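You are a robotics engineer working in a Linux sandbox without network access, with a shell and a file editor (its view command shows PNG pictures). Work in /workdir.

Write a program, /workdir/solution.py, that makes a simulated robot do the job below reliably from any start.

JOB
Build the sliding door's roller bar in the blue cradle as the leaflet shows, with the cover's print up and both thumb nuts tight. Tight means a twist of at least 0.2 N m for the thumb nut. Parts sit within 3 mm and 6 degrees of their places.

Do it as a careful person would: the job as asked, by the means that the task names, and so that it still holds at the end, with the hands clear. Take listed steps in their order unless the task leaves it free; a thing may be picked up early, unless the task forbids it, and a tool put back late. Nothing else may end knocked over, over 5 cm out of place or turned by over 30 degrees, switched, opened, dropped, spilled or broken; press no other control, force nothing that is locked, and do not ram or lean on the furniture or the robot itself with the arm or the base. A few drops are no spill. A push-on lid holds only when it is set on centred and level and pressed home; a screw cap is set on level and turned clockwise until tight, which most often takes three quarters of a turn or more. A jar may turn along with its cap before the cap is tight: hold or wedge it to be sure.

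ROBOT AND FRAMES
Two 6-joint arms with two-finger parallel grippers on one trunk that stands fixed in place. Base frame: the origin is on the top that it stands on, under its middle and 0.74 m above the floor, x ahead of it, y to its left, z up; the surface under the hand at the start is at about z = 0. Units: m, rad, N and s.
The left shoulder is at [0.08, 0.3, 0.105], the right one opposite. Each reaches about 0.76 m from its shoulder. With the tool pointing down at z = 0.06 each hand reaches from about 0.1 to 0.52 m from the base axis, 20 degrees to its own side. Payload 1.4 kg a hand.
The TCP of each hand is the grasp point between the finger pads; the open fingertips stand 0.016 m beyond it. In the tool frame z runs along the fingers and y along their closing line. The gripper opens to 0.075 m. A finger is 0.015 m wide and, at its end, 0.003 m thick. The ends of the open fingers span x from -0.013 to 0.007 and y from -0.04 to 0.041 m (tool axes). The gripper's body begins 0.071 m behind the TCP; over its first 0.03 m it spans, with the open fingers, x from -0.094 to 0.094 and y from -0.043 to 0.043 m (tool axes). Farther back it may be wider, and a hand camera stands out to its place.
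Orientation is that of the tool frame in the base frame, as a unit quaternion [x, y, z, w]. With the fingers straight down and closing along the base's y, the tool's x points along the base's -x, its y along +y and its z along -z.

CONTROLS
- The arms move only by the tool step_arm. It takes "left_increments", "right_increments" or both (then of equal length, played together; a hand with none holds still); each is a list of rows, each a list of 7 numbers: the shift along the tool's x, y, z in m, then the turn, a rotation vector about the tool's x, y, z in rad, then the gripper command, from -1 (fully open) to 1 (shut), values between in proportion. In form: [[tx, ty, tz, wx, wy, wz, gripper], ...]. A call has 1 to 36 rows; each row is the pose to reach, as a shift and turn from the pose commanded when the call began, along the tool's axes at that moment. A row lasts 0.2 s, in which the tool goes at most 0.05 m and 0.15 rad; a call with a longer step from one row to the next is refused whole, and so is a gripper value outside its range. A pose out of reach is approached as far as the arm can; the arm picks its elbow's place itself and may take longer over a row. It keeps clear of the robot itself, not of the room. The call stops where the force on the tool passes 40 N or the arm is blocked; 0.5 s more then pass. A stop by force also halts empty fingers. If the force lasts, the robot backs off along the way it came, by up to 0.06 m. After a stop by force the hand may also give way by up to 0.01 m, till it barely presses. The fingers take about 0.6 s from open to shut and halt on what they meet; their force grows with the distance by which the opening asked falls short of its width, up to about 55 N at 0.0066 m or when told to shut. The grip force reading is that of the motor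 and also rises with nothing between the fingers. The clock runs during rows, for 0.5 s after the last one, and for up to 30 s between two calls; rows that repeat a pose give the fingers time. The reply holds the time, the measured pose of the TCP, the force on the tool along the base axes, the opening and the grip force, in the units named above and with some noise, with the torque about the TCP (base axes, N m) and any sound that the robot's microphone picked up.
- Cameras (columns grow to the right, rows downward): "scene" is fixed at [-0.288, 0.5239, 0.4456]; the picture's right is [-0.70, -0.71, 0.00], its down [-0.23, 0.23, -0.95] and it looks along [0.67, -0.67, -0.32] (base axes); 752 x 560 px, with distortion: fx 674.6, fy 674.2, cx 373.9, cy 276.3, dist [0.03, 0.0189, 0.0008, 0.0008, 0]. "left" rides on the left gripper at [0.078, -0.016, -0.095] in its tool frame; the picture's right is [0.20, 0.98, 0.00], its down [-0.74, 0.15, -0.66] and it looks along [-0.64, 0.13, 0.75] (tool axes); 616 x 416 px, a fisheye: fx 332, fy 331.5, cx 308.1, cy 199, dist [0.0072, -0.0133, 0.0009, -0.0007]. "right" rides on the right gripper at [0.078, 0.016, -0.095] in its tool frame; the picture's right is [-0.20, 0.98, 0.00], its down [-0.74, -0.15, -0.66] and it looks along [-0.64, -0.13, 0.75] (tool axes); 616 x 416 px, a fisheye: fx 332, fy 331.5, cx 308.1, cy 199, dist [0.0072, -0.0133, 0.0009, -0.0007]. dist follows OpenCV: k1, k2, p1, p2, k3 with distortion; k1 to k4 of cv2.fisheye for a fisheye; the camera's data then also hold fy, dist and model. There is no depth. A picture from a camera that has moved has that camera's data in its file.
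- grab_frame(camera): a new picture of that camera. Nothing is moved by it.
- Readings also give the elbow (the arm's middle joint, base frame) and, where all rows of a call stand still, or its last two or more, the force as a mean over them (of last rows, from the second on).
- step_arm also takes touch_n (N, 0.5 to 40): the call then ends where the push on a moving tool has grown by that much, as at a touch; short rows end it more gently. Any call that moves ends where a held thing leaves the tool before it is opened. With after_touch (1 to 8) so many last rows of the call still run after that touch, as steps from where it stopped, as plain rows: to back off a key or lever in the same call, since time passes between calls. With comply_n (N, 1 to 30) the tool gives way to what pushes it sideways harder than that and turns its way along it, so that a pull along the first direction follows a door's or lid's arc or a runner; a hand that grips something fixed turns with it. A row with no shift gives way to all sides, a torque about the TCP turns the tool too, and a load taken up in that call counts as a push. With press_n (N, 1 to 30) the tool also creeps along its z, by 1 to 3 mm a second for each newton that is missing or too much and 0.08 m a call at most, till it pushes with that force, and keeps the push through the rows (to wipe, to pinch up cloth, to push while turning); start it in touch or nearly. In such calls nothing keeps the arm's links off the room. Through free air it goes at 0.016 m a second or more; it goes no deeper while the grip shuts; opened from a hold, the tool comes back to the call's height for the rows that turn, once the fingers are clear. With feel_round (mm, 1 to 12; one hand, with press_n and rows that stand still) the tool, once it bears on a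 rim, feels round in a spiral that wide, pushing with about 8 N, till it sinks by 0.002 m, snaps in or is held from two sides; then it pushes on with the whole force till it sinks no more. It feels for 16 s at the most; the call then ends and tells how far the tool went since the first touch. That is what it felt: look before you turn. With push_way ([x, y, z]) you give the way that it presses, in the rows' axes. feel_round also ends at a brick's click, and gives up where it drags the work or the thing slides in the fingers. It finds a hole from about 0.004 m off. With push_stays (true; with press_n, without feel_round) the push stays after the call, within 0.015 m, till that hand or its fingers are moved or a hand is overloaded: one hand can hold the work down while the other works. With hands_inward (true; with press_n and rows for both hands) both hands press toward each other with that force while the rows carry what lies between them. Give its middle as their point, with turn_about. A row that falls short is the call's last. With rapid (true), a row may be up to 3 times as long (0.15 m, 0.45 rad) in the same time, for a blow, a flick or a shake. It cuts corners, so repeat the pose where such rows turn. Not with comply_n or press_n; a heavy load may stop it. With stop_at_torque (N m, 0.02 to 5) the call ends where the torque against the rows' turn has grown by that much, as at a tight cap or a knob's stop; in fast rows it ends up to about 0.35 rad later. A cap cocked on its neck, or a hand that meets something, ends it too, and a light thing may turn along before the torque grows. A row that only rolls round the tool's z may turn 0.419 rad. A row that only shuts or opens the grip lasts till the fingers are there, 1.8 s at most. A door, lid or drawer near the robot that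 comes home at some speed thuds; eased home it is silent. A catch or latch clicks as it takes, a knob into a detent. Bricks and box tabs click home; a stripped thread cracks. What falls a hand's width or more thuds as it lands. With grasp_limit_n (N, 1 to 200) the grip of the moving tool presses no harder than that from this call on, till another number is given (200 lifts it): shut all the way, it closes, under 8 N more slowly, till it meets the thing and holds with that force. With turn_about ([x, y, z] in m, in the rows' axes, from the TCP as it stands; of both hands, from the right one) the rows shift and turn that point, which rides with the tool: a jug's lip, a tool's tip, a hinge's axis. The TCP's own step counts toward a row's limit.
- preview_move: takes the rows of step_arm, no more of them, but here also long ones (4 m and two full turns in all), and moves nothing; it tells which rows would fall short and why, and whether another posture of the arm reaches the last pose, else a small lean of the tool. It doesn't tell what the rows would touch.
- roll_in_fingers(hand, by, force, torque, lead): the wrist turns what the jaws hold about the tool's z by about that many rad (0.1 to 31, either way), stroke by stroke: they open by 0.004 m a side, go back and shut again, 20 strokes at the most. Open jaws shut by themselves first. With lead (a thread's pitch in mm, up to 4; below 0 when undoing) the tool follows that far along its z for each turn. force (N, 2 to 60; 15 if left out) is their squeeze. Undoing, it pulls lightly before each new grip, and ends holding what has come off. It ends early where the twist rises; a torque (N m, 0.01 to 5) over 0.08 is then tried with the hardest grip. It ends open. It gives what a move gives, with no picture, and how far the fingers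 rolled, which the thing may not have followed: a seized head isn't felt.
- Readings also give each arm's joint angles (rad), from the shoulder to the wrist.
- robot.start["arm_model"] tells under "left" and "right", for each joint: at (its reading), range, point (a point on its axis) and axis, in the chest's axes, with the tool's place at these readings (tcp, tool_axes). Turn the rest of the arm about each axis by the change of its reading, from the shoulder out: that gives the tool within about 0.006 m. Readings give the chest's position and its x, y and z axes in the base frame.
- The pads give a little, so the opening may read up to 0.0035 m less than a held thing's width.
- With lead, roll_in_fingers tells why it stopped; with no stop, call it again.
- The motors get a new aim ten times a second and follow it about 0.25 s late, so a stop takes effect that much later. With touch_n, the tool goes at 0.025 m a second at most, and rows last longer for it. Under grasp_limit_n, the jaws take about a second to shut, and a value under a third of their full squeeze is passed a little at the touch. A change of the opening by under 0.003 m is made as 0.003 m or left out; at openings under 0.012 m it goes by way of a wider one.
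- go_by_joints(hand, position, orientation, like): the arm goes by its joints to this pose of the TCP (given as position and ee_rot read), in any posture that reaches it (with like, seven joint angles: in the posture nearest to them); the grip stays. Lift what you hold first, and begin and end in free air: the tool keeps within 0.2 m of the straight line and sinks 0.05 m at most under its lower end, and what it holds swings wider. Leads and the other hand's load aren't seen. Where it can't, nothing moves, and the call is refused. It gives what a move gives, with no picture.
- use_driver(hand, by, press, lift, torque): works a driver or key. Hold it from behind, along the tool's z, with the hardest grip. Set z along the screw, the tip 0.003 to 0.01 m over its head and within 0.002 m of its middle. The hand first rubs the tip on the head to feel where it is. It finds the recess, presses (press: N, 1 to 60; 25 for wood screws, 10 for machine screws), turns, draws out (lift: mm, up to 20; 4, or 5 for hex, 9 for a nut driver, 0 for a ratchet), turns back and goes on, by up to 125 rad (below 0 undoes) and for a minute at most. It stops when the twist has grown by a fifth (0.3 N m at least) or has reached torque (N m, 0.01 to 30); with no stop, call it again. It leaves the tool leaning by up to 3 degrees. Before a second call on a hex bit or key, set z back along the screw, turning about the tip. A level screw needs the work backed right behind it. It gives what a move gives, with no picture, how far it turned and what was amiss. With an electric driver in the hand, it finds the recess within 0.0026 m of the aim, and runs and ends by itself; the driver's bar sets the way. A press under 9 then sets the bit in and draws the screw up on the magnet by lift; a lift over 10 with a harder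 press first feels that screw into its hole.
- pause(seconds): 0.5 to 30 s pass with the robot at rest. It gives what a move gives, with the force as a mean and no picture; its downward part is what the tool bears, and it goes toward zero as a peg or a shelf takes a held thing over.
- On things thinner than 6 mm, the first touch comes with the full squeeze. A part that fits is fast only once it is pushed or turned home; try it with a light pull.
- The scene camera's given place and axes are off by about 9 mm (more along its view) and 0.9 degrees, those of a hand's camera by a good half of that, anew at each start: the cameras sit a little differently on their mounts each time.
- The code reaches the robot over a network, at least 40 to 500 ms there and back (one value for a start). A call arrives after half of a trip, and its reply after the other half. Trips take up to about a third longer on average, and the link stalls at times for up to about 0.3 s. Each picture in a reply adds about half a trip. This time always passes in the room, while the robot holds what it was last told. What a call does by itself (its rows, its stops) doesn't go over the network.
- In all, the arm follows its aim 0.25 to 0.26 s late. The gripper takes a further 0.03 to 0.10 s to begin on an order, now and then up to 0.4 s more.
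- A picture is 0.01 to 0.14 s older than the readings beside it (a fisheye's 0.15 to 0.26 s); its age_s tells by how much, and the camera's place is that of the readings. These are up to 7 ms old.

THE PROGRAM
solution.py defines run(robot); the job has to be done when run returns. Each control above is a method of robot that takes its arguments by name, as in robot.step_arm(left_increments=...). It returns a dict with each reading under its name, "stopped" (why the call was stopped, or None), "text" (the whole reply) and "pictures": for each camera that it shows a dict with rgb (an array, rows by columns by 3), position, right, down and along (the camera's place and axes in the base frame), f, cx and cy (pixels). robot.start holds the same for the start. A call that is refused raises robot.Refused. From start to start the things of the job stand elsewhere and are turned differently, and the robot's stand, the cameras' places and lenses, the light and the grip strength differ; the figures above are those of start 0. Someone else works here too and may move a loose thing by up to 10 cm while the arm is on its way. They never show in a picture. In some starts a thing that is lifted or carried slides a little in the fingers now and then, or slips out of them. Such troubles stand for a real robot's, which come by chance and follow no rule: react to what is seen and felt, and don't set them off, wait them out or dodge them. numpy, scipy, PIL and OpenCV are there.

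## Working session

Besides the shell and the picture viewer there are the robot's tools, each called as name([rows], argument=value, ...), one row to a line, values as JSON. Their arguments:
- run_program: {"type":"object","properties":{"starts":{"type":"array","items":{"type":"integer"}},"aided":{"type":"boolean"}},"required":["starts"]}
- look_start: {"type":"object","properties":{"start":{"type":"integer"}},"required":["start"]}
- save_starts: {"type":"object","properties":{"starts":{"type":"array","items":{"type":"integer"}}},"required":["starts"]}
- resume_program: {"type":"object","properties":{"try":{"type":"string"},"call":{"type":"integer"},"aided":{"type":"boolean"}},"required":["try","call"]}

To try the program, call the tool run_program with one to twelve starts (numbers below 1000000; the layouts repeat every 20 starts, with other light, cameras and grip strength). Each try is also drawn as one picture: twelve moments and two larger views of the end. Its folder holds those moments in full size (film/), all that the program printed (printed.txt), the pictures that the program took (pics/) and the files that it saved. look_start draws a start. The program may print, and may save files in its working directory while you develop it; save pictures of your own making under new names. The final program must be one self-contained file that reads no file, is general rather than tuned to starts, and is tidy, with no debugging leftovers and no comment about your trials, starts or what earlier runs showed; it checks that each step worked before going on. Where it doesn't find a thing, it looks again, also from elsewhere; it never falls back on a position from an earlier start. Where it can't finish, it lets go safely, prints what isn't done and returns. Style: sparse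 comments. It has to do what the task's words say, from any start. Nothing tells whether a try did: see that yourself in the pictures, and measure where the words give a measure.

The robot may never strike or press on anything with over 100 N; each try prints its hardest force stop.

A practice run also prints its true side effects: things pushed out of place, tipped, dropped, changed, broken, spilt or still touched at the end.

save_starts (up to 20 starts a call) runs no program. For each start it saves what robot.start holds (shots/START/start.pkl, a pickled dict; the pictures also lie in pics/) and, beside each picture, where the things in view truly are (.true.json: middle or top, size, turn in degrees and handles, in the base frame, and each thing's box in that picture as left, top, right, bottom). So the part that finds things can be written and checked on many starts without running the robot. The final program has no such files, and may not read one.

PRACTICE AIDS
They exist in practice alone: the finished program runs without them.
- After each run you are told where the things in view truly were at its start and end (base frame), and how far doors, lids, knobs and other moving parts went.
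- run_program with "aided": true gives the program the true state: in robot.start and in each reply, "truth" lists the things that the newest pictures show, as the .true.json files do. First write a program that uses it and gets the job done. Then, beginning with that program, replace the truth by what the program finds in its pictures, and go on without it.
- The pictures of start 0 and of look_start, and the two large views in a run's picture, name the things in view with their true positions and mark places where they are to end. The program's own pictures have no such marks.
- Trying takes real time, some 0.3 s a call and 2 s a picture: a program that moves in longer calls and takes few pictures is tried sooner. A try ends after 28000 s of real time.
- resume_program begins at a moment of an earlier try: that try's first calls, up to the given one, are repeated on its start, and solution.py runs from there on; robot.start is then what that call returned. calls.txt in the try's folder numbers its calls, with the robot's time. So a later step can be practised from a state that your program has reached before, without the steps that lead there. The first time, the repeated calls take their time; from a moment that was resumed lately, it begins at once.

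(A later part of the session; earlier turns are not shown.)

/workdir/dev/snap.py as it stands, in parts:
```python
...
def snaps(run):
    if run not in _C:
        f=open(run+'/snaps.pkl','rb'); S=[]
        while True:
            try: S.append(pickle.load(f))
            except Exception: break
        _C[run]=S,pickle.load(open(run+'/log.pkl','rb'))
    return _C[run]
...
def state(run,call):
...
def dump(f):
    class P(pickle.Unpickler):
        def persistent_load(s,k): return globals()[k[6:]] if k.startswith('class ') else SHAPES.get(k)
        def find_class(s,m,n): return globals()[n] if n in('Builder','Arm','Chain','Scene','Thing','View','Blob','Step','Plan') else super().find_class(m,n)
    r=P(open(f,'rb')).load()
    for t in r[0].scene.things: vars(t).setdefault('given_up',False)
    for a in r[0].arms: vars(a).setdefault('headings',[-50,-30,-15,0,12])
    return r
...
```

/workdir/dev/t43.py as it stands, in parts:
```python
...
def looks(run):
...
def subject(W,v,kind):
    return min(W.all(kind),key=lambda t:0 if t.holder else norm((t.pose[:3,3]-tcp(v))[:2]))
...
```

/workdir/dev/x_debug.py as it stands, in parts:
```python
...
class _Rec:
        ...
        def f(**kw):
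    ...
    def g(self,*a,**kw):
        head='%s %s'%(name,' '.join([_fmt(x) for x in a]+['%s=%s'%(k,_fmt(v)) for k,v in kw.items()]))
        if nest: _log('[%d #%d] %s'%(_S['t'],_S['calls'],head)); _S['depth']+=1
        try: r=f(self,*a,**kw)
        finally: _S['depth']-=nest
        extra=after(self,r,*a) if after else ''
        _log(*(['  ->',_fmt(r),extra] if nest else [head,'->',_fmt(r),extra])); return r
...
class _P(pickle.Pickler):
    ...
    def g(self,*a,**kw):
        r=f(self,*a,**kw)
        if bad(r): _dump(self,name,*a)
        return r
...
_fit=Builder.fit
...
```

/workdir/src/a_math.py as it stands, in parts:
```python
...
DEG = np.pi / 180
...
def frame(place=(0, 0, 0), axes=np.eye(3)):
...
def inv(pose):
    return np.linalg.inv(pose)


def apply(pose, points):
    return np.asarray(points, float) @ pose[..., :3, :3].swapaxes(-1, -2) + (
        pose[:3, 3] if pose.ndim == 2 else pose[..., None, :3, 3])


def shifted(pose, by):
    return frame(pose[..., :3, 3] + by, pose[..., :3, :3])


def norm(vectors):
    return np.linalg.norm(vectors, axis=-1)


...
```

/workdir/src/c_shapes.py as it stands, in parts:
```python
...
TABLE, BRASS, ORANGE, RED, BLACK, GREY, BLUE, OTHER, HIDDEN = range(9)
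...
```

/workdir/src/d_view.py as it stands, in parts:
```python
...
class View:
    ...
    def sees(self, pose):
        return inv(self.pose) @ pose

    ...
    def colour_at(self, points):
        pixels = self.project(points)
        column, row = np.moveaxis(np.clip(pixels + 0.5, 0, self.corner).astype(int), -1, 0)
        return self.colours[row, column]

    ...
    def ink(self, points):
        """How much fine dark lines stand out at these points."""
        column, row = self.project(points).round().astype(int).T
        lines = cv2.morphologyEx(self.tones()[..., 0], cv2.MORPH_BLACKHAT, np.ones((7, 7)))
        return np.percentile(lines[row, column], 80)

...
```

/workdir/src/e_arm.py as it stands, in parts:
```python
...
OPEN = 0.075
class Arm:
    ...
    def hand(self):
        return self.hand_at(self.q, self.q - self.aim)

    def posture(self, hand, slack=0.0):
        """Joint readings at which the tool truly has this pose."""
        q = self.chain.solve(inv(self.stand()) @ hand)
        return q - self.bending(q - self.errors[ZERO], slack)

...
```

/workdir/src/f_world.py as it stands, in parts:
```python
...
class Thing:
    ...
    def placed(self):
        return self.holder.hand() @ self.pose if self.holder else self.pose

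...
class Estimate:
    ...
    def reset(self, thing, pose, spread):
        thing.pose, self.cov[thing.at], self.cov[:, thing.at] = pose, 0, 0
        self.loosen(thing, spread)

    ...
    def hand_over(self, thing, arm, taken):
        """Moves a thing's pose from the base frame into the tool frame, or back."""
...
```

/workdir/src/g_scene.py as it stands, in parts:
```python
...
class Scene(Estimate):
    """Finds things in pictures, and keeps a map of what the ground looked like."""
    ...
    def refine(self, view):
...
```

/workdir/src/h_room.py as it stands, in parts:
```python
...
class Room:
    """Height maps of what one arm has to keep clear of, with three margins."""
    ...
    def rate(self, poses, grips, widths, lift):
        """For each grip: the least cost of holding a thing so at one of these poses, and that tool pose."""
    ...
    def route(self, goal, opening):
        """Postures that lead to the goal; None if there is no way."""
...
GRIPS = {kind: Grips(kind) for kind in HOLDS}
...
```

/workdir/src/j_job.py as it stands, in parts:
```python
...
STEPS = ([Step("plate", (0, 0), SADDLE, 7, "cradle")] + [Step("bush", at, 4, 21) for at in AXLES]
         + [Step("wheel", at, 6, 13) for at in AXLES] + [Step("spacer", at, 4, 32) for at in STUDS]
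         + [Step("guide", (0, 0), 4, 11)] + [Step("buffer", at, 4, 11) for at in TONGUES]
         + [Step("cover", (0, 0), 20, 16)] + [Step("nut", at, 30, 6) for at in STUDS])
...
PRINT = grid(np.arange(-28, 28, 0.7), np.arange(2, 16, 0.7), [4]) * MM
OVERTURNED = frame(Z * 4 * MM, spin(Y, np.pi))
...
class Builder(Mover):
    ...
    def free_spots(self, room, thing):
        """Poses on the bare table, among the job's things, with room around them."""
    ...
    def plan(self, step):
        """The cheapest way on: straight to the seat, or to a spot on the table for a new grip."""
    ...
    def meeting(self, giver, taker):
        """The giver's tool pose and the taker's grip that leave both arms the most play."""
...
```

```bash
cd /workdir && cat src/d_view.py src/f_world.py
```

```text
# ---------------------------------------------------------------- pictures

class Blob:
    """A patch of one colour, made of one or more loops of pixels."""

    def __init__(self, colour, loops, bare=1.0):
        self.colour, self.loops, self.bare = colour, loops, bare
        moments = cv2.moments(cv2.convexHull(np.vstack(loops).astype(np.float32)))
        self.area = moments["m00"] + 1e-9
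        self.middle = np.array([moments["m10"], moments["m01"]]) / self.area

    def overlap(self, other):
        """Likeness in shape and size, from 0 to 1."""
        masks = np.zeros((2, 80, 80), np.uint8)
        for mask, blob in zip(masks, (self, other)):
            for loop in blob.loops:
                cv2.fillPoly(mask, [((loop - blob.middle) * 36 / self.area ** 0.5 + 40).astype(np.int32)], 1)
        return masks.all(0).sum() / masks.any(0).sum()


class View:
    """A hand camera's picture with the arm's state. Poses given to it are in the camera's frame."""

    def __init__(self, picture, arm):
        self.rgb, self.arm, self.pose = picture["rgb"], arm, arm.hand() @ arm.mount()
        self.q, self.slack, self.width = arm.q, arm.q - arm.aim, arm.width
        self.focal = np.array([picture["f"], picture["fy"]])
        self.centre = np.array([picture["cx"], picture["cy"]])
        self.bend = np.r_[np.array(picture["dist"])[::-1], 1]
        self.corner = np.array(self.rgb.shape[1::-1]) - 1
        self.mix, self.colours, self.blobs = np.eye(3), None, []

    def project(self, points):
        out = np.hypot(points[..., 0], points[..., 1]) + 1e-12
        angle = np.arctan2(out, points[..., 2])
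        scale = angle * np.polyval(self.bend, np.minimum(angle, 1.4) ** 2) / out
        return points[..., :2] * scale[..., None] * self.focal + self.centre

    def slope(self, pose, points):
        """Pixels of the points, and how they follow a nudge of their pose."""
        seen = apply(pose, points)
        pixels = self.project(seen)
        shift = np.stack([(self.project(seen + 1e-6 * axis) - pixels) / 1e-6 for axis in pose[:3, :3].T], -1)
        return pixels, np.concatenate([shift, np.cross(points[:, None], shift)], -1)

    def ground(self, pixels, z):
        """Where pixels' rays meet a level plane in the base frame; far off if they don't."""
        off = (pixels - self.centre) / self.focal
        angle = out = norm(off) + 1e-12
        for _ in range(4):
            angle = out / np.polyval(self.bend, angle ** 2)
        rays = np.concatenate([off * (np.sin(angle) / out)[..., None], np.cos(angle)[..., None]], -1)
        rays = rays @ self.pose[:3, :3].T
        return self.pose[:3, 3] + rays * ((z - self.pose[2, 3]) / np.minimum(rays[..., 2], -0.01))[..., None]

    def sees(self, pose):
        return inv(self.pose) @ pose

    def range(self, pose):
        return norm(pose[:3, 3] - self.pose[:3, 3])

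    def colour_at(self, points):
        pixels = self.project(points)
        column, row = np.moveaxis(np.clip(pixels + 0.5, 0, self.corner).astype(int), -1, 0)
        return self.colours[row, column]

    def silhouette(self, shape, pose):
        mask = np.zeros(self.rgb.shape[:2], np.uint8)
        for k, corners in enumerate(shape.solids):
            seen = apply(pose, np.vstack([corners, shape.points[shape.solid == k]]))
            seen = seen[seen[:, 2] > 0.005]
            if len(seen) > 2:
                loop = seen[cv2.convexHull((seen[:, :2] / seen[:, 2:]).astype(np.float32), returnPoints=False)[:, 0]]
                loop = np.linspace(loop, np.roll(loop, -1, 0), 5, axis=1).reshape(-1, 3)
                cv2.fillPoly(mask, [(self.project(loop) * 8).astype(np.int32)], 1, shift=3)
        return mask

    def without(self, parts):
        """The same view with these (shape, pose) pairs blanked out."""
        known = np.zeros_like(self.colours)
        for part in parts:
            known |= self.silhouette(*part)
        view = copy.copy(self)
        view.colours = np.where(cv2.dilate(known, np.ones((7, 7))), HIDDEN, self.colours)
        return view

    def outline(self, shape, pose):
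        pixels = [self.project(apply(pose, corners)).astype(np.float32) for corners in shape.solids]
        return Blob(shape.colour, [cv2.convexHull(corners)[:, 0] for corners in pixels])

    def gripper(self):
        eye = inv(self.arm.mount())
        return [(shape, eye @ frame(Y * side * self.width / 2)) for side, shape in FINGERS.items()] + [(PALM, eye)]

    def tones(self):
        log = np.log(cv2.GaussianBlur(self.rgb.astype(np.float32), (0, 0), 0.8) + 8)
        return np.dstack([log[..., 1], log[..., 0] - log[..., 1], log[..., 2] - log[..., 1]])

    def ink(self, points):
        """How much fine dark lines stand out at these points."""
        column, row = self.project(points).round().astype(int).T
        lines = cv2.morphologyEx(self.tones()[..., 0], cv2.MORPH_BLACKHAT, np.ones((7, 7)))
        return np.percentile(lines[row, column], 80)

    def hidden(self):
        return cv2.dilate(sum(self.silhouette(*part) for part in self.gripper()), np.ones((5, 5))) > 0

    def ground_tones(self):
        pixels = grid(np.arange(4, self.corner[0], 8), np.arange(4, self.corner[1], 8))
        column, row = pixels[norm(self.ground(pixels, 0)[:, :2] - [0.3, 0]) < 0.3].T
        return self.tones()[row, column][~self.hidden()[row, column]]

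    def classify(self):
        """Sorts the pixels by colour, taking the table's colour as the reference."""
        tone, hidden = self.tones(), self.hidden()
        light, red, blue = np.moveaxis(tone - self.arm.table.astype(np.float32), -1, 0)
        hue, strength = np.degrees(np.arctan2(-blue, red)), np.hypot(red, blue)
        self.colours = np.select(
            [hidden, (strength > 0.42) & (hue > 65) & (hue < 100), (strength > 0.3) & (hue > 20) & (hue < 63),
             (strength > 0.4) & (abs(hue) < 20), (red < -0.3) & (blue > 0.2), (light < -0.75) & (strength < 0.36),
             (blue - red > 0.11) & (strength < 0.4), strength < 0.13],
            [HIDDEN, BRASS, ORANGE, RED, BLUE, BLACK, GREY, TABLE], OTHER).astype(np.uint8)
        self.colours[:2] = self.colours[-2:] = self.colours[:, :2] = self.colours[:, -2:] = HIDDEN
        # Shadows change brightness only, so brightness counts less in finding edges.
        shade = unit(np.exp([self.arm.table[1], 0, self.arm.table[2]]))
        self.mix = (np.eye(3) - 0.7 * np.outer(shade, shade)).astype(np.float32)
        self.blobs = self.find_blobs()

    def patches(self, colour):
        mask = (self.colours == colour) | (self.colours == BLACK) & (colour == GREY)
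        mask = cv2.morphologyEx(mask.astype(np.uint8), cv2.MORPH_OPEN, np.ones((3, 3)))
        return cv2.findContours(mask, cv2.RETR_EXTERNAL, cv2.CHAIN_APPROX_NONE)[0]

    def find_blobs(self):
        found = []
        for colour in (BRASS, ORANGE, RED, BLACK, GREY):
            for contour in self.patches(colour):
                if not 30 < cv2.contourArea(cv2.convexHull(contour)) < min(20000, 1.5 * cv2.contourArea(contour)):
                    continue
                edge = contour[:, 0]
                outward = unit(edge - edge.mean(0))
                column, row = np.clip(edge + 3 * outward + 0.5, 0, self.corner).astype(int).T
                around = self.colours[row, column]
                if (around == HIDDEN).mean() < 0.03:
                    found.append(Blob(colour, [edge + 0.7 * outward], (around == TABLE).mean()))
        return found

    def find_edges(self, image, pixels, normals, reach):
        """How far along each normal the best edge lies, and its contrast."""
        steps = np.arange(-np.ceil(reach) - 2.5, np.ceil(reach) + 2.6, 0.5)
        profile = 0
        for aside in (-1.5, -0.5, 0.5, 1.5):
            line = pixels[:, None] + normals[:, None] * steps[:, None] + (normals[:, ::-1] * [aside, -aside])[:, None]
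            profile += cv2.remap(image, line.astype(np.float32), None, cv2.INTER_LINEAR, None, cv2.BORDER_REPLICATE)
        rise = 2 * (profile[:, 3:-1] - profile[:, 1:-3]) + profile[:, 4:] - profile[:, :-4]
        rise, steps = norm(rise @ self.mix) / 16, steps[3:-3]
        before, here, after = rise[:, :-2], rise[:, 1:-1], rise[:, 2:]
        merit = ((here >= before) & (here > after)) * np.sqrt(here) * np.exp(-0.5 * (steps / reach) ** 2)
        best = np.arange(len(pixels)), merit.argmax(1)
        fine = 0.25 * (before - after)[best] / np.minimum((before - 2 * here + after)[best], -1e-6)
        return steps[best[1]] + np.clip(fine, -0.5, 0.5), here[best] * (merit[best] > 0)


# ---------------------------------------------------------------- what is known

# Shares of a thing's outline that have to show.
SEEN, WELL_SEEN = 0.57, 0.7
UPRIGHT = np.array([0, 0, 0.1 * MM, 0.002, 0.002, 0])
KINDS_OF = {colour: [kind for kind in SMALL if SHAPES[kind].colour == colour]
            for colour in (BRASS, ORANGE, RED, BLACK, GREY)}


class Thing:
    """Its pose is in the base frame or, while an arm holds it, in that arm's tool frame."""

    def __init__(self, kind, pose, shape=None, holder=None):
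        self.kind, self.pose, self.shape, self.holder = kind, pose, shape or SHAPES[kind], holder
        self.at, self.fitted, self.sightings, self.nearest = None, False, 0, np.inf
        self.setbacks, self.given_up = collections.Counter(), False

    def placed(self):
        return self.holder.hand() @ self.pose if self.holder else self.pose

    def turn_at(self, goal):
        """The turn, of those that leave its shape the same, that takes the goal nearest to its pose."""
        yaw, step = yaw_of(inv(goal) @ self.placed()), 2 * np.pi / (self.shape.turns or 1e6)
        return flat(0, 0, 0, step * round(yaw / step))

    def miss(self, goal):
        return offset(inv(goal @ self.turn_at(goal)) @ self.placed())


class Estimate:
    """One Kalman filter over both arms' errors and the poses of all things."""

    def __init__(self, arms):
        self.arms, self.things = arms, []
        self.cov = np.diag(np.tile(ERROR_SPREAD, 2) ** 2)
        for k, arm in enumerate(arms):
            arm.at = np.arange(36) + 36 * k

    def all(self, *kinds):
        return [thing for thing in self.things if thing.kind in kinds]

    def add(self, thing, spread):
        thing.at = len(self.cov) + np.arange(6)
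        self.things.append(thing)
        self.cov = np.pad(self.cov, (0, 6))
        self.loosen(thing, spread)
        return thing

    def forget(self, thing):
        self.cov = np.delete(np.delete(self.cov, thing.at, 0), thing.at, 1)
        self.things.remove(thing)
        for k, other in enumerate(self.things):
            other.at = 72 + 6 * k + np.arange(6)

    def reset(self, thing, pose, spread):
        thing.pose, self.cov[thing.at], self.cov[:, thing.at] = pose, 0, 0
        self.loosen(thing, spread)

    def loosen(self, thing, spread):
        """The spread is along and about the thing's axes, or the tool's if it is held."""
        axes = np.kron(np.eye(2), thing.pose[:3, :3].T if thing.holder else np.eye(3)) * spread
        self.cov[np.ix_(thing.at, thing.at)] += axes @ axes.T

    def shift(self, change):
        for arm in self.arms:
            arm.errors = arm.errors + change[arm.at]
        for thing in self.things:
            thing.pose = thing.pose @ nudge(change[thing.at])

    def update(self, measure, rounds):
        """Iterated update; measure(round) yields (slope, information, gradient) for each piece of evidence."""
        total = np.zeros(len(self.cov))
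        for setting in rounds:
            information, gradient = np.zeros_like(self.cov), np.zeros_like(total)
            for slope, weight, pull in measure(setting):
                used = np.nonzero(slope.any(0))[0]
                information[np.ix_(used, used)] += slope[:, used].T @ weight @ slope[:, used]
                gradient += slope.T @ pull
            system = np.eye(len(total)) + self.cov @ information
            step = -np.linalg.solve(system, self.cov @ gradient + total)
            self.shift(step)
            total += step
        self.cov = np.linalg.solve(system, self.cov)
        self.cov = (self.cov + self.cov.T) / 2

    def travelled(self, arm, q):
        """The joints' play is less and less the same as the arm moves on."""
        keep, at = 0.98 * np.exp(-norm(q - arm.noted) / 0.5), arm.at[PLAY]
        arm.errors[PLAY] *= keep
        arm.noted = q
        self.cov[at] *= keep
        self.cov[:, at] *= keep
        self.cov[at, at] += (1 - keep ** 2) * ERROR_SPREAD[PLAY] ** 2

    def hand_over(self, thing, arm, taken):
        """Moves a thing's pose from the base frame into the tool frame, or back."""
        self.travelled(arm, arm.q)
        within = inv(arm.hand()) @ thing.pose if taken else thing.pose
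        link = np.eye(len(self.cov))
        link[np.ix_(thing.at, arm.at)] = adjoint(inv(within)) @ arm.slope(arm.q, arm.q - arm.aim) * (-1 if taken else 1)
        self.cov = link @ self.cov @ link.T
        thing.pose, thing.holder, arm.held = (within, arm, thing) if taken else (arm.hand() @ within, None, None)

    def squeeze(self, thing, grip):
        """The fingers centre what they hold and square it to themselves."""
        centre, across = apply(grip, PAD), grip[:3, 1]
        if not thing.shape.turns:
            across = unit(thing.pose[1, :3] * [1, 1, 0])
        self.loosen(thing, [0.3 * MM, 5 * MM, 0.2 * MM, 0.05, 0.01, 0.1])

        def measure(_):
            axes, slope = thing.pose[:3, :3], np.zeros((3, len(self.cov)))
            slope[0, thing.at] = np.r_[axes[1], -axes[1] @ skew(centre)]
            slope[1:, thing.at[3:]] = -axes[::2] @ skew(across)
            weight = np.diag(np.array([0.15 * MM, 0.01, 0.01]) ** -2)
            yield slope, weight, weight @ np.r_[apply(thing.pose, centre)[1], axes[::2] @ across]

        self.update(measure, range(2))

    def tie(self, thing, base, seat, spread):
        """Takes in that a thing sits at this place on its base."""
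        slope = np.zeros((6, len(self.cov)))
        slope[:, thing.at], slope[:, base.at] = np.eye(6), -adjoint(inv(seat))
        weight = np.diag(np.r_[np.ones(5), thing.shape.sided] / np.square(spread))
        self.update(lambda _: [(slope, weight, weight @ offset(inv(base.pose @ seat) @ thing.pose))], range(3))

    def sights(self, view, things):
        """Each thing's pose in the camera's frame, and how that follows the state."""
        arm, mount = view.arm, view.arm.mount()
        view.pose = arm.hand_at(view.q, view.slack) @ mount
        moving = adjoint(inv(mount)) @ arm.slope(view.q, view.slack)
        for thing in things:
            pose = inv(mount if thing.holder else view.pose) @ thing.pose
            slope, back = np.zeros((6, len(self.cov))), -adjoint(inv(pose))
            if not thing.holder:
                slope[:, arm.at] = back @ moving
            slope[:, arm.at[MOUNT]] = back
            if thing.at is not None:
                slope[:, thing.at] = np.eye(6)
            yield pose, slope

    def spots(self, view, things):
        """The things' middles in the picture, and how those follow the state."""
        pixels, slopes = np.zeros((len(things), 2)), np.zeros((len(things), 2, len(self.cov)))
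        for k, (pose, slope) in enumerate(self.sights(view, things)):
            pixel, local = view.slope(pose, things[k].shape.middle[None])
            pixels[k], slopes[k] = pixel[0], local[0] @ slope
        return pixels, slopes

    def pair(self, view, blobs):
        """The largest set of (thing, blob) pairs that agree with one camera pose."""
        things = [t for t in self.all(*SMALL) if not t.holder]
        pixels, slopes = self.spots(view, things)
        areas = [view.outline(t.shape, view.sees(t.pose)).area for t in things]
        options = np.array([(i, j) for i, t in enumerate(things) for j, b in enumerate(blobs)
                            if b.colour == t.shape.colour and 0.68 < b.area / areas[i] < 1.4
                            and norm(b.middle - pixels[i]) < 120]).reshape(-1, 2)
        if not len(options):
            return []
        slopes = slopes[options[:, 0]].reshape(2 * len(options), -1)
        noise = np.repeat([1.0 + 0.06 * blobs[j].area ** 0.5 for j in options[:, 1]], 2)
        start = np.array([blobs[j].middle - pixels[i] for i, j in options]), slopes @ self.cov @ slopes.T
        rows = np.arange(len(noise)).reshape(-1, 2)
        best = 0, []
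        for first in range(len(options)):
            miss, spread = start[0], start[1] + np.diag(noise ** 2)
            free, chosen, score = np.ones(len(options), bool), [], 0
            while free.any():
                own = inv(spread[rows[:, :, None], rows[:, None]] + 1e-6 * np.eye(2))
                cost = np.where(free, np.einsum("ni,nij,nj->n", miss, own, miss), np.inf)
                k = cost.argmin() if chosen else first
                if cost[k] > 13:
                    break
                gain = spread[:, rows[k]] @ own[k]
                miss, spread = miss - (gain @ miss[k]).reshape(-1, 2), spread - gain @ spread[rows[k]]
                free &= (options != options[k]).all(1)
                chosen.append(k)
                score += 16 - cost[k]
            best = max(best, (score, chosen))
        return [(things[i], blobs[j]) for i, j in options[best[1]]]

    def centre_on(self, view, pairs):
        def measure(_):
            for (_, blob), pixel, slope in zip(pairs, *self.spots(view, [thing for thing, _ in pairs])):
                weight = (1.0 + 0.06 * blob.area ** 0.5) ** -2
                yield slope, weight * np.eye(2), weight * (pixel - blob.middle)

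        self.update(measure, range(2))
        list(self.sights(view, []))

    def blockers(self, view):
        things = [t for t in self.things if t.holder in (None, view.arm)]
        return view.gripper() + [(t.shape, pose) for t, (pose, _) in zip(things, self.sights(view, things))]

    @staticmethod
    def in_sight(view, shape, pose, points, blockers):
        """Which of a shape's points are in the picture and not behind something else."""
        seen = apply(pose, points)
        pixels = view.project(seen)
        clear = (pixels > 4).all(1) & (pixels < view.corner - 4).all(1)
        for other, place in blockers:
            middle = apply(place, other.middle)
            near = clear & (norm(np.cross(unit(seen), middle)) < other.radius + 2 * MM)
            if near.any() and not (other is shape and np.allclose(place, pose, atol=1e-4)):
                back = inv(place)
                targets = apply(back, seen[near])
                within = other.entry(back[:3, 3], targets, 0.7 * MM)
                clear[near] = (within > 1 - 1.5 * MM / norm(seen[near]))
        return clear

    def visible_edges(self, view, shape, pose, blockers):
        index, outline = shape.edges(inv(pose)[:3, 3])
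        clear = self.in_sight(view, shape, pose, shape.points[index], blockers)
        clear &= norm(np.cross(unit(apply(pose, shape.points[index])), shape.along[index] @ pose[:3, :3].T)) > 0.3
        return index[clear], outline[clear]

    @staticmethod
    def match(view, image, shape, pose, index, reach):
        """For edge points: the miss in pixels, its slope, the contrast, and the sign of an outward miss."""
        pixels, slope = view.slope(pose, shape.points[index])
        normals = unit((slope[..., :3] @ shape.along[index][..., None])[..., 0])[:, ::-1] * [1, -1]
        miss, contrast = view.find_edges(image, pixels, normals, reach)
        slope = (normals[..., None] * slope).sum(1)
        return -miss, slope, contrast, normals, np.sign((slope[:, :3] * (shape.one + shape.two)[index]).sum(1))

    def trace(self, view, things, reaches):
        """Fits the things' edges to the picture. Gives for each the share of its outline that was found."""
        image, edges, found = view.rgb.astype(np.float32), {}, {}

        def measure(reach):
            if reach in (reaches[0], reaches[-2]):
                blockers = self.blockers(view)
                for thing, (pose, _) in zip(things, self.sights(view, things)):
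                    edges[thing] = self.visible_edges(view, thing.shape, pose, blockers)
            for thing, (pose, chain) in zip(things, self.sights(view, things)):
                index, outline = edges[thing]
                if reach > 2 or thing.kind == "finger":
                    index, outline = index[outline], outline[outline]
                if outline.sum() < 8:
                    continue
                miss, slope, contrast, normals, outward = self.match(view, image, thing.shape, pose, index, reach)
                hits = (abs(miss) < 1) & (contrast > 2)
                found[thing], slot = hits[outline].mean(), hits[thing.shape.solid[index] < 0]
                if thing.kind in ("buffer", "guide") and len(slot) > 8:
                    found[thing] = 0.6 * found[thing] + 0.4 * slot.mean()
                if thing.kind in ("plate", "cover") and norm(pose[:3, 3]) < 0.22:
                    across = hits[abs(thing.shape.along[index, 0]) < 0.7]
                    found[thing] = found[thing] ** 0.5 * min((across.sum() + 4) / (len(across) + 5) + 0.25, 1)
                weight = np.clip((contrast - 1.5) / 5, 0, 1) / (1 + (miss / (0.3 * reach)) ** 2) ** 2 / 0.5 ** 2
                if reach <= 2 and found[thing] < 0.4:
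                    continue
                # All edges of a thing share a small shift and a swelling.
                slope = np.c_[slope, normals, outward * outline]
                full = slope.T @ (np.c_[slope, miss] * weight[:, None])
                full[6:, 6:9] += np.diag(np.array([0.2, 0.2, 0.3]) ** -2)
                full = full[:6] - full[:6, 6:9] @ np.linalg.solve(full[6:, 6:9], full[6:])
                yield chain, full[:, :6], full[:, 9]

        self.update(measure, reaches)
        list(self.sights(view, []))
        return found

    @staticmethod
    def likeliest(view, thing, poses):
        """Of these poses of a held thing, the few at which its colour shows best."""
        points = np.vstack([thing.shape.points[::3], thing.shape.face])
        colours = view.colour_at(apply(inv(view.arm.mount()) @ poses, points))
        return poses[np.argsort((colours == TABLE).sum(1) - (colours == thing.shape.colour).sum(1))[:12]]

    def refind(self, view, thing, poses, spread):
        """Fits a thing afresh from each of these poses and keeps the best. Gives the share of its outline."""
        trial, before = copy.copy(self), thing.pose

        def best_of(starts, reaches):
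            fits = []
            for thing.pose in starts:
                trial.cov = np.zeros_like(self.cov)
                trial.loosen(thing, spread)
                fits.append((trial.trace(view, [thing], reaches).get(thing, 0), thing.pose))
            return max(fits, key=lambda fit: fit[0] - norm(offset(inv(before) @ fit[1]).reshape(2, 3)) @ (4, 0.4))

        share, thing.pose = best_of(poses, [14, 9, 5, 3, 2, 1.5])
        if thing.kind in LONG:
            share, thing.pose = best_of([thing.pose @ flat(x, 0, 0) for x in np.arange(-12, 13, 1.5) * MM], [2, 2, 1.5])
        if share < SEEN:
            thing.pose = before
            return share
        self.loosen(thing, spread)
        return self.trace(view, [thing], [3, 2, 1.5]).get(thing, 0)

    def refind_long(self, view, thing):
        ways = grid([0], np.arange(-12, 13, 4) * MM, (0, -4 * MM, 4 * MM), (0, -0.1, 0.1), [0], [0])
        return self.refind(view, thing, [thing.pose @ nudge(way) for way in ways], [3 * MM] * 3 + [0.08, 0.02, 0.02])

    def fit_mount(self, views):
        """Finds the camera's place on the hand from the fingers, which stay dark in all pictures."""
        view = copy.copy(views[0])
        lightest = np.max([v.rgb.mean(2) for v in views], 0)
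        dark = np.percentile(lightest[view.hidden()], 15)
        view.rgb = np.dstack([3 * np.clip(lightest, dark + 20, dark + 80)] * 3)
        fingers = [Thing("finger", frame(Y * side * view.width / 2), FINGERS[side], view.arm) for side in FINGERS]
        return self.trace(view, fingers, [30, 30, 24, 18, 12, 8, 5, 3, 2, 1.5])
```

```bash
cd /workdir && cat src/g_scene.py; cat dev/t43.py dev/lib.py dev/replay.py
```

```text
CELL = 5 * MM
CELLS = grid(np.arange(-0.3, 1.0, CELL), np.arange(-0.9, 0.9, CELL), [0.0]).reshape(260, 360, 3)
LOOSE = np.array([0.05, 0.05, 0.1 * MM, 0.002, 0.002, 0.3])
TRACE = [8, 5, 3, 2, 1.5]


def cell_of(points):
    index = np.clip((points[..., :2] - CELLS[0, 0, :2]) / CELL + 0.5, 0, np.array(CELLS.shape[:2]) - 1).astype(int)
    return index[..., 0], index[..., 1]


def spread_out(cells, by):
    size = 2 * round(by / CELL) + 1
    return cv2.dilate(cells.astype(np.float32), cv2.getStructuringElement(cv2.MORPH_ELLIPSE, (size, size)))


@functools.cache
def probes(shape):
    """Points just within a shape's outline, and points beyond it."""
    if shape.radius < 0.1:
        rim = shape.points[shape.sharp & (shape.solid >= 0)]
        rim = rim[::1 + len(rim) // 80]
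        outward, gaps = unit(rim - shape.middle), ([-0.8], [2, 5])
    else:
        rim = np.vstack([grid(np.linspace(-1, 1, 18), (-1, 1), [1]), grid((-1, 1), np.linspace(-0.8, 0.8, 6), [1])])
        outward, gaps = np.where(np.arange(len(rim))[:, None] < 36, Y, X) * rim, ([-2, -5, -12], [3, 6, 14])
        rim = rim * np.r_[shape.size[:2] / 2, shape.solids[0][:, 2].max() - 2 * MM]
    return [np.vstack([rim + outward * gap * MM for gap in side]) for side in gaps]


def colour_score(shape, poses, views):
    """How well the thing's colour fills its outline at each pose, and ends there."""
    score = 100 * np.minimum(apply(poses, np.vstack(shape.solids[:3]))[..., 2].min(1) + 2 * MM, 0)
    for view in views:
        within, beyond = (view.colour_at(apply(view.sees(poses), points)) for points in probes(shape))
        score += ((within == shape.colour).mean(1) - (within == TABLE).mean(1)
                  - (beyond == shape.colour).mean(1)) / len(views)
    return score


def fit_colour(shape, pose, views, spread):
    """The best pose by colour near this one, and its score."""
    random, mean, cov = np.random.default_rng(0), np.zeros(6), np.diag(np.square(spread))
    for _ in range(12):
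        steps = random.multivariate_normal(mean, cov, 150)
        score = colour_score(shape, pose @ frame(steps[:, :3], Rotation.from_rotvec(steps[:, 3:]).as_matrix()), views)
        best = steps[np.argsort(-score)[:20]]
        cov = 0.6 * (best - mean).T @ (best - mean) / 20 + 0.3 * cov
        mean = best.mean(0)
    return pose @ nudge(mean), score.max()


class Scene(Estimate):
    """Finds things in pictures, and keeps a map of what the ground looked like."""

    def __init__(self, arms):
        super().__init__(arms)
        self.views, self.lens = [], {}
        self.votes = np.zeros(CELLS.shape[:2] + (HIDDEN,), np.float32)
        self.trodden = np.any([norm(CELLS - at) < 0.16 for at in (0, *[arm.chain.foot for arm in arms])], 0)

    def identify(self, view, blob):
        best = 0.0, None, None
        for kind in KINDS_OF[blob.colour]:
            shape = SHAPES[kind]
            for yaw in np.arange(0, 360 / shape.turns, 12) * DEG if shape.turns else [0]:
                pose = flat(*view.ground(blob.middle, shape.middle[2]) - spin(Z, yaw) @ shape.middle, yaw)
                fit = blob.overlap(view.outline(shape, view.sees(pose)))
                if fit > best[0]:
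                    best = fit, kind, pose
        return best

    def register(self, view):
        self.travelled(view.arm, view.q)
        pairs = self.pair(view, view.blobs)
        self.centre_on(view, pairs)
        for thing, _ in pairs:
            thing.sightings += 1
        return pairs

    def discover(self, view, pairs):
        """Adds the things that are new, or that this picture shows to be other than was thought."""
        known = {blob: thing for thing, blob in pairs}
        for blob in view.blobs:
            fit, kind, pose = self.identify(view, blob) if blob.bare > 0.4 else (0, None, None)
            if fit < 0.78 - 1.5 / blob.area ** 0.5 or view.range(pose) > 0.65:
                continue
            taken_for = known.get(blob)
            if taken_for and fit < 0.07 + blob.overlap(view.outline(taken_for.shape, view.sees(taken_for.pose))):
                continue
            alike = [t for t in self.all(*KINDS_OF[blob.colour]) if t.holder in (None, view.arm)]
            rivals = [t for t, pixel in zip(alike, self.spots(view, alike)[0])
                      if norm(pixel - blob.middle) < 0.9 * blob.area ** 0.5]
            covered = [(t.shape, view.sees(t.pose)) for t in self.all(*LONG) if not t.holder]
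            if self.in_sight(view, SHAPES[kind], view.sees(pose), SHAPES[kind].face, covered).mean() < 0.7:
                continue
            if not any(t.fitted or t.holder or t.nearest < 0.7 * view.range(pose) for t in rivals):
                for rival in rivals:
                    self.forget(rival)
                thing = self.add(Thing(kind, pose), LOOSE * [1, 1, 1, 1, 1, SHAPES[kind].sided])
                thing.nearest = view.range(pose)
                self.centre_on(view, [(thing, blob)])

    def doubt(self, view, thing):
        """How many pixels a thing may lie off its expected place in the picture."""
        (pose, chain), = self.sights(view, [thing])
        local = view.slope(pose, thing.shape.face[:8])[1].reshape(-1, 6) @ chain
        return np.sqrt(((local @ self.cov) * local).sum(1).mean())

    def refine(self, view):
        near = [t for t in self.things if t.holder is view.arm or not t.holder
                and view.range(t.pose) < 0.33 + 2 * t.shape.radius and self.doubt(view, t) < 12
                and (view.colour_at(apply(view.sees(t.pose), t.shape.face)) != HIDDEN).any()]
        found = self.trace(view, near, TRACE)
        for thing in [t for t, share in found.items() if share > 0.75 and not t.holder]:
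            thing.nearest = min(thing.nearest, view.range(thing.pose))
        return found

    def lose(self, thing):
        """Forgets a thing that isn't where it was, and marks the ground around as worth another look."""
        self.votes[norm(CELLS - thing.pose[:3, 3] * [1, 1, 0]) < 0.11 + thing.shape.radius] *= 0.1
        self.views = self.views if thing.kind in SMALL else []
        self.forget(thing)

    def drop_vanished(self, view):
        blockers = self.blockers(view)
        for thing in [t for t in self.things if not (t.holder or t.fitted) and view.range(t.pose) < 0.5]:
            pose = view.sees(thing.pose)
            colours = view.colour_at(apply(pose, thing.shape.face))
            colours = colours[self.in_sight(view, thing.shape, pose, thing.shape.face, blockers) & (colours != HIDDEN)]
            small = min(thing.shape.size[:2]) * view.focal[0] / view.range(thing.pose) < 3 * self.doubt(view, thing)
            if len(colours) > 0.4 * len(thing.shape.face) and (colours == TABLE).mean() > 0.6 and not small:
                self.lose(thing)

    def absorb(self, view):
        self.discover(view, self.register(view))
        found = self.refine(view)
        self.drop_vanished(view)
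        self.vote(view)
        return found

    def settle_in(self, views):
        """Takes in the first pictures, beginning with those that overlap most."""
        for arm in self.arms:
            own = [view for view in views if view.arm is arm]
            self.fit_mount(own)
            tones = np.vstack([view.ground_tones() for view in own])
            arm.table = np.median(tones, 0)
            for spread in (2, 1, 1):
                arm.table = np.median(tones[(abs(tones - arm.table) < np.array([0.4, 0.05, 0.07]) * spread).all(1)], 0)
            for view in own:
                view.classify()
            self.lens[arm] = own[0]
        waiting = list(views)
        while waiting:
            view = max(waiting, key=lambda v: (len(self.pair(v, v.blobs)), sum(b.bare > 0.5 for b in v.blobs)))
            waiting.remove(view)
            self.discover(view, self.register(view))
        for view in views:
            self.absorb(view)

    def vote(self, view):
        """Notes each cell's colour on the map, leaving out the things that are known."""
        seen = apply(inv(view.pose), CELLS)
        shown = np.where(norm(seen) < 0.7, view.without(self.blockers(view)).colour_at(seen), HIDDEN)
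        where = np.nonzero(shown != HIDDEN)
        self.votes[where] *= 0.85
        self.votes[(*where, shown[where])] += 1
        self.views = self.views[-23:] + [copy.copy(view)]

    def footprint(self, things, margin):
        cells = np.zeros(CELLS.shape[:2])
        for thing in things:
            cells[cell_of(apply(thing.pose, thing.shape.top))] = 1
        return spread_out(cells, margin) > 0

    def terrain(self):
        """Heights of what isn't known: wide patches of no table are taken as tall, narrow ones as low clutter."""
        table, total = self.votes[..., TABLE], self.votes.sum(2)
        self.trodden |= self.footprint([t for t in self.all(*LONG) if not t.holder], 0.025)
        depth = cv2.distanceTransform((~self.trodden & (table <= 0.4 * total)).astype(np.uint8), cv2.DIST_L2, 3) * CELL
        return 4 * np.maximum(depth - 0.02, 0), np.float32(0.016) * (total > 2 * table + 0.5)

    def fence(self):
        """Lines around the table, as far as it was seen. Beyond them there may be a wall."""
        table = self.trodden | (self.votes[..., TABLE] > 0.6 * self.votes.sum(2))
        table = cv2.morphologyEx(table.astype(np.uint8), cv2.MORPH_OPEN, np.ones((9, 9)))
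        outline = max(cv2.findContours(table, cv2.RETR_EXTERNAL, cv2.CHAIN_APPROX_SIMPLE)[0], key=cv2.contourArea)
        column, row = cv2.approxPolyDP(cv2.convexHull(outline), 1.5, True)[:, 0].T
        return ConvexHull(CELLS[row, column, :2]).equations

    def strips(self, shape):
        """Places on the map where a strip of this size and colour may lie, the likeliest first."""
        share = self.votes[..., shape.colour] / (self.votes.sum(2) + 0.2)
        cells = grid(*[np.arange(-40, 41) * CELL] * 2, [0.0]).reshape(81, 81, 3)
        yaws, scores, (length, width) = np.arange(0, 180, 5) * DEG, [], shape.size[:2]
        for yaw in yaws:
            x, y, _ = np.moveaxis(cells @ spin(Z, yaw), 2, 0)
            zones = [(abs(x) < length / 2) & (abs(y - off) < width / 3) for off in (0, width + 0.005, -width - 0.005)]
            inside, one, two = (cv2.filter2D(share, -1, zone / zone.sum()) for zone in zones)
            scores.append(inside - np.maximum(one, two))
        score, turn = np.max(scores, 0), np.argmax(scores, 0)
        peaks = np.argwhere((score == spread_out(score, 0.06)) & (score > 0.3))
        return [flat(*CELLS[i, j], yaws[turn[i, j]]) for i, j in sorted(peaks, key=lambda p: -score[tuple(p)])[:5]]

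    def detail(self, shape, pose, views):
        """How well the pins or holes show where this pose has them."""
        hits = []
        for view in views:
            seen = view.sees(pose)
            index = self.visible_edges(view, shape, seen, view.gripper())[0]
            index = index[(shape.solid[index] < 0) | (shape.points[index, 2] > 10 * MM)]
            if len(index):
                miss, _, contrast = self.match(view, view.rgb.astype(np.float32), shape, seen, index, 1.5)[:3]
                hits += list(np.clip(contrast / 8, 0, 1) * (abs(miss) < 1.2))
        return np.sum(hits) / (len(hits) + 30)

    def outlines(self, shape, spread):
        """Fits a strip wherever one may lie: at new places on the map, and on top of the work."""
        alike = [t for t in self.all(*LONG) if t.shape.colour == shape.colour]
        starts = [pose for pose in self.strips(shape) if all(norm((t.pose - pose)[:2, 3]) > 0.04 for t in alike)]
        starts += [t.pose @ flat(0, y, 0.015, yaw) for t in alike if t.fitted
                   for y, yaw in [(0, 0), *grid((-0.02, 0.02), (-0.15, 0.15))]]
        for pose in starts:
            pose = shifted(pose, Z * spread[2])
            shown = [(v.colour_at(apply(v.sees(pose), shape.face)) == shape.colour).mean() / v.range(pose)
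                     for v in self.views]
            views = [self.views[k] for k in np.argsort(shown)[::-1][:6] if shown[k] > 0.3 * max(shown)]
            if len(views) > 1:
                pose, score = fit_colour(shape, pose, views, spread)
                if score > 0.3:
                    yield [pose, pose @ flat(0, 0, 0, np.pi)], views

    def adopt(self, kind, pose, spread, views):
        """Adds a long thing if its edges show in the pictures."""
        thing, shares = self.add(Thing(kind, pose), spread), [0]
        for view in views[:4]:
            self.register(view)
            shares.append(self.refine(view).get(thing, 0))
        if max(shares) < 0.5:
            self.forget(thing)
        else:
            thing.fitted = kind == "cradle"
            self.votes[self.footprint([thing], 0.03), thing.shape.colour] = 0

    def find_long(self):
        if not self.all("cradle"):
            label = grid(np.arange(-45, 46, 5), (-35, -32, -29), [8]) * MM
            for poses, views in self.outlines(SHAPES["cradle"], [0.012, 0.006, 0, 0, 0, 0.03]):
                blue = [np.mean([v.colour_at(apply(v.sees(pose), label)) == BLUE for v in views])
                        - 0.2 * np.sign(pose[:3, 1] @ pose[:3, 3]) for pose in poses]
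                self.adopt("cradle", poses[np.argmin(blue)], [0.005, 0.005, 0.1 * MM, 0.001, 0.0005, 0.02], views)
                break
        if len(self.all("plate", "cover")) < 2:
            for poses, views in self.outlines(SHAPES["cover"], [0.02, 0.008, 0.01, 0.25, 0.04, 0.04]):
                holes = [self.detail(SHAPES["cover"], pose, views) for pose in poses]
                pose = poses[np.argmax(holes)]
                kind = "plate" if self.detail(SHAPES["plate"], pose, views) > 0.64 * max(holes) else "cover"
                if max(holes) > 1.6 * min(holes) + 0.04 and not self.all(kind):
                    self.adopt(kind, pose, [0.005, 0.004, 0.004, 0.08, 0.02, 0.02], views)
"""collect check / held / sight looks -> /tmp/looks.pkl index; stats of outline, marks, inner shares"""
from snap import *
import re
def looks(run):
    lines=open(run+'/log.txt').read().split('\n'); last=None
    for i,l in enumerate(lines):
        m=re.search(r'look \w -> .* #(\d+) jump',l)
        if m: last=int(m[1])
        m=re.search(r'\] fit (\w+)@',l)
        if m: kind=m[1]; step=l.split('fit ')[1]
        if 'released' in l and 'True' in l: yield 'check',kind,last
        if l.strip().startswith('hover'): yield 'hover',kind,last
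        if '] grasp' in l: yield 'sight',kind,last
def subject(W,v,kind):
    return min(W.all(kind),key=lambda t:0 if t.holder else norm((t.pose[:3,3]-tcp(v))[:2]))
if __name__=='__main__':
    R=collections.defaultdict(list)
    for run in sys.argv[1:]:
        for what,kind,c in looks(run):
            if kind in LONG: continue
            W,v=state(run,c); t=subject(W,v,kind); W.refine(v); (pose,_),=W.sights(v,[t])
            i,o=W.visible_edges(v,t.shape,pose,W.blockers(v)); miss,_,con=W.match(v,v.rgb.astype(np.float32),t.shape,pose,i,1.5)[:3]
            h=(abs(miss)<1)&(con>2); m=t.shape.solid[i]<0
            R[kind,what].append((h[o].mean(),h[m].mean() if m.sum()>3 else np.nan,h[~o&~m].mean() if (~o&~m).sum()>3 else np.nan,h.mean(),o.sum(),m.sum(),(~o&~m).sum()))
    for k in sorted(R):
        a=np.array(R[k]); print(k,len(a),*[n+str(np.nanpercentile(a[:,j],[0,10,50]).round(2)) for j,n in enumerate(('out','mark','inner','all'))],np.median(a[:,4:],0))
import glob,pickle,os,sys,time,json
from PIL import Image
for _f in sorted(glob.glob('/workdir/src/[a-z]_*.py')): exec(compile(open(_f).read(),_f,'exec'))
np.set_printoptions(precision=2,suppress=True,linewidth=200)
U=np.r_[[1e3]*3,[1/DEG]*3]
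def tile(ims,cols,out='/tmp/m.png'):
    h=max(i.shape[0] for i in ims); w=max(i.shape[1] for i in ims)
    o=np.zeros((h*((len(ims)+cols-1)//cols),w*cols,3),np.uint8)
    for k,i in enumerate(ims): o[(k//cols)*h:(k//cols)*h+i.shape[0],(k%cols)*w:(k%cols)*w+i.shape[1]]=i
    Image.fromarray(o).save(out)
"""replay(run, upto=None): runs src against a recorded try; returns the builder as it is when the record (or upto calls) ends"""
import sys; sys.path.insert(0,'/workdir/dev')
from snap import *
class End(BaseException): pass
class Replay:
    class Refused(Exception): pass
    def __init__(s,run,upto=None):
        s.run=run; s.L=pickle.load(open(run+'/log.pkl','rb')); s.k=0; s.upto=upto or len(s.L)-1; s.n=dict(left=0,right=0,scene=0)
        s.start=s.L[0][2]
        for c,p in s.start['pictures'].items(): p['rgb']=pic(run,0,c)
    def __getattr__(s,name):
        def f(**kw):
            if s.k>=s.upto: raise End
            s.k+=1; n,a,d=s.L[s.k]
            if n!=name: print('diverged at',s.k,name,n); raise End
            for c,p in d['pictures'].items(): s.n[c]+=1; d=dict(d,pictures={c:dict(p,rgb=pic(s.run,s.n[c],c))})
            return d
        return f
def save(b,f,*a):
    class P(pickle.Pickler):
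        def persistent_id(s,o):
            if isinstance(o,type) and globals().get(o.__name__) is o: return 'class '+o.__name__
            if isinstance(o,Shape): return [k for k,v in SHAPES.items() if v is o][0]
            if isinstance(o,Replay): return 'robot'
    P(open(f,'wb')).dump((b,a))
if __name__=='__main__':
    for run in sys.argv[1:]:
        R=Replay(run); arrive=Mover.arrive
        def hook(self,*a,**k):
            r=arrive(self,*a,**k)
            if not r: save(self,run+'/dump_%d_arrive.pkl'%R.k,*a); print(run,R.k,'arrive failed')
            return r
        fit=Builder.fit
        def hook2(self,step):
            save(self,run+'/dump_%d_fit.pkl'%R.k,STEPS.index(step)); return fit(self,step)
        Mover.arrive=hook; Builder.fit=hook2
        try: globals()['run']=run; b=Builder(R); b.survey(); [b.fit(s) for s in STEPS]
        except End: pass
        Mover.arrive=arrive; Builder.fit=fit
```

```bash
cd /workdir && cat > dev/t47.py <<'E'
from t43 import *
for run in sys.argv[1:]:
    S,L=snaps(run); o=[]
    for what,kind,c in looks(run):
        if kind!='cover' or what=='hover': continue
        W,v=state(run,c); t=subject(W,v,kind); W.refine(v)
        tilt=[x['tilt'] for x in L[c][2]['truth'] if 'cover' in x['name']]
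        seen=apply(v.sees(t.placed()),PRINT); seen=seen[v.colour_at(seen)!=HIDDEN]
        o.append('%s%s %.3f(%.1f)'%(what[0],'DOWN' if tilt and tilt[0]>90 else '',v.ink(seen) if len(seen) else -1,len(seen)/len(PRINT)))
    print(run[-3:],' '.join(o),flush=True)
E
export OMP_NUM_THREADS=1; (python3 dev/t47.py runs/031_start* > /tmp/a.txt 2>&1 &  python3 dev/t47.py runs/032_start* > /tmp/b.txt 2>&1; wait); cat /tmp/a.txt /tmp/b.txt; df -h /workdir | tail -1; du -sh runs
```

```text
102 s 0.132(1.0) c 0.136(1.0)
105 s 0.166(1.0) c 0.164(1.0)
108 s 0.130(1.0) s 0.140(1.0) c 0.134(1.0)
110 s 0.159(1.0) c 0.150(1.0)
111 s 0.147(1.0) c 0.131(1.0)
112 s 0.139(1.0) c 0.124(1.0)
113 s 0.144(1.0) c 0.150(1.0)
114 s 0.178(1.0) c 0.175(1.0)
116 s 0.181(1.0) c 0.172(1.0)
119 s 0.151(1.0) c 0.149(1.0)
120 s 0.142(1.0) s 0.103(1.0) s 0.134(1.0) sDOWN 0.004(1.0) sDOWN 0.007(1.0) cDOWN 0.005(1.0)
123 
124 s 0.095(1.0) s 0.108(1.0) s 0.126(1.0) s 0.006(0.4) sDOWN 0.006(1.0) sDOWN 0.006(1.0) cDOWN 0.007(1.0)
126 
127 s 0.100(1.0) s 0.116(1.0) s 0.115(1.0) s 0.117(1.0) s 0.150(1.0) c 0.141(1.0)
129 s 0.151(1.0) sDOWN 0.009(1.0) sDOWN 0.008(1.0)
135 
137 s 0.128(1.0) s 0.126(1.0) s 0.175(1.0) sDOWN 0.010(1.0) sDOWN 0.003(1.0) cDOWN 0.001(1.0)
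138 s 0.164(1.0) s 0.175(1.0) s 0.225(1.0) s 0.168(1.0) c 0.156(1.0)
139 s 0.180(1.0) s 0.163(1.0)
/dev/vda        252G  9.4G   72G  12% /
7.9G	runs
```

```bash
cd /workdir && cat > dev/t48.py <<'E'
from snap import *
for run in sys.argv[1:]:
    for f in glob.glob(run+'/dump_*_fit.pkl'):
        b,(k,)=dump(f)
        if k==14: break
    for key,v in vars(Scene(b.arms)).items(): vars(b.scene).setdefault(key,v)
    p=b.plan(STEPS[14]); g=p.arm; t,=set(b.arms)-{g}; c=p.thing
    t.q=t.aim=t.park; g.q=g.aim=g.posture(p.hand); b.scene.hand_over(c,g,True); g.width=0.046; g.grip=1
    g.q=g.aim=g.posture(shifted(p.hand,Z*.025))
    h,grip=b.meeting(g,t); t0=time.time()
    r1=Room(b.scene,g).route(g.posture(h),0.046); g.q=g.aim=g.posture(h)
    b.scene.hand_over(c,g,False); b.scene.reset(c,c.pose@OVERTURNED,np.zeros(6))
    q=t.posture(c.pose@grip@frame(-Z*.06)); r2=Room(b.scene,t).route(q,OPEN)
    t.q=t.aim=t.posture(c.pose@grip); b.scene.hand_over(c,t,True); t.holding=.046,.046
    g.q=g.aim=g.posture(g.hand()@frame(-Z*.05)); r3=Room(b.scene,g).route(g.park,OPEN); g.q=g.aim=g.park
    spots=b.free_spots(Room(b.scene,t),c); far=norm((spots-c.placed())[:,:2,3])+norm(spots[:,:3,3]-t.chain.foot)/2; n=0; r4=None
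    for spot in spots[np.argsort(far)[:40]]:
        n+=1; cost,hand=Room(b.scene,t).rate(spot@c.shape.spins,inv(c.pose)[None],np.array([.051]),.02)
        if np.isfinite(cost[0]):
            r4=Room(b.scene,t).route(t.posture(shifted(hand[0],Z*.032)),.046)
            if r4 is not None: break
    print(run[-3:],g.side[0],round(GRIPS['cover'].pitches[p.grip]/DEG),h[:3,3],[r is not None for r in(r1,r2,r3,r4)],len(spots),n,round(time.time()-t0),flush=True)
E
export OMP_NUM_THREADS=1; R=(runs/031_start*); (python3 dev/t48.py ${R[@]:0:5} > /tmp/a.txt 2>&1 &  python3 dev/t48.py ${R[@]:5} > /tmp/b.txt 2>&1; wait); cat /tmp/a.txt /tmp/b.txt
```

```text
102 r 10 [ 0.3  -0.01  0.23] [True, True, True, False] 48 40 1
105 r 10 [ 0.3  -0.01  0.23] [True, True, True, True] 104 1 0
108 r 0 [ 0.35 -0.01  0.23] [True, True, True, True] 46 1 0
110 r 25 [ 0.4  -0.01  0.23] [True, True, True, False] 0 0 0
111 r 0 [ 0.4  -0.01  0.23] [True, True, True, False] 614 40 2
112 r 25 [ 0.35 -0.01  0.23] [True, True, True, True] 44 1 0
113 r 0 [ 0.3  -0.01  0.23] [True, True, True, True] 30 2 1
114 r 0 [ 0.3  -0.01  0.23] [True, True, True, False] 92 40 2
116 r 0 [ 0.35 -0.01  0.23] [True, True, True, False] 50 40 2
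119 r -37 [ 0.4  -0.01  0.23] [True, True, True, True] 114 2 0
```

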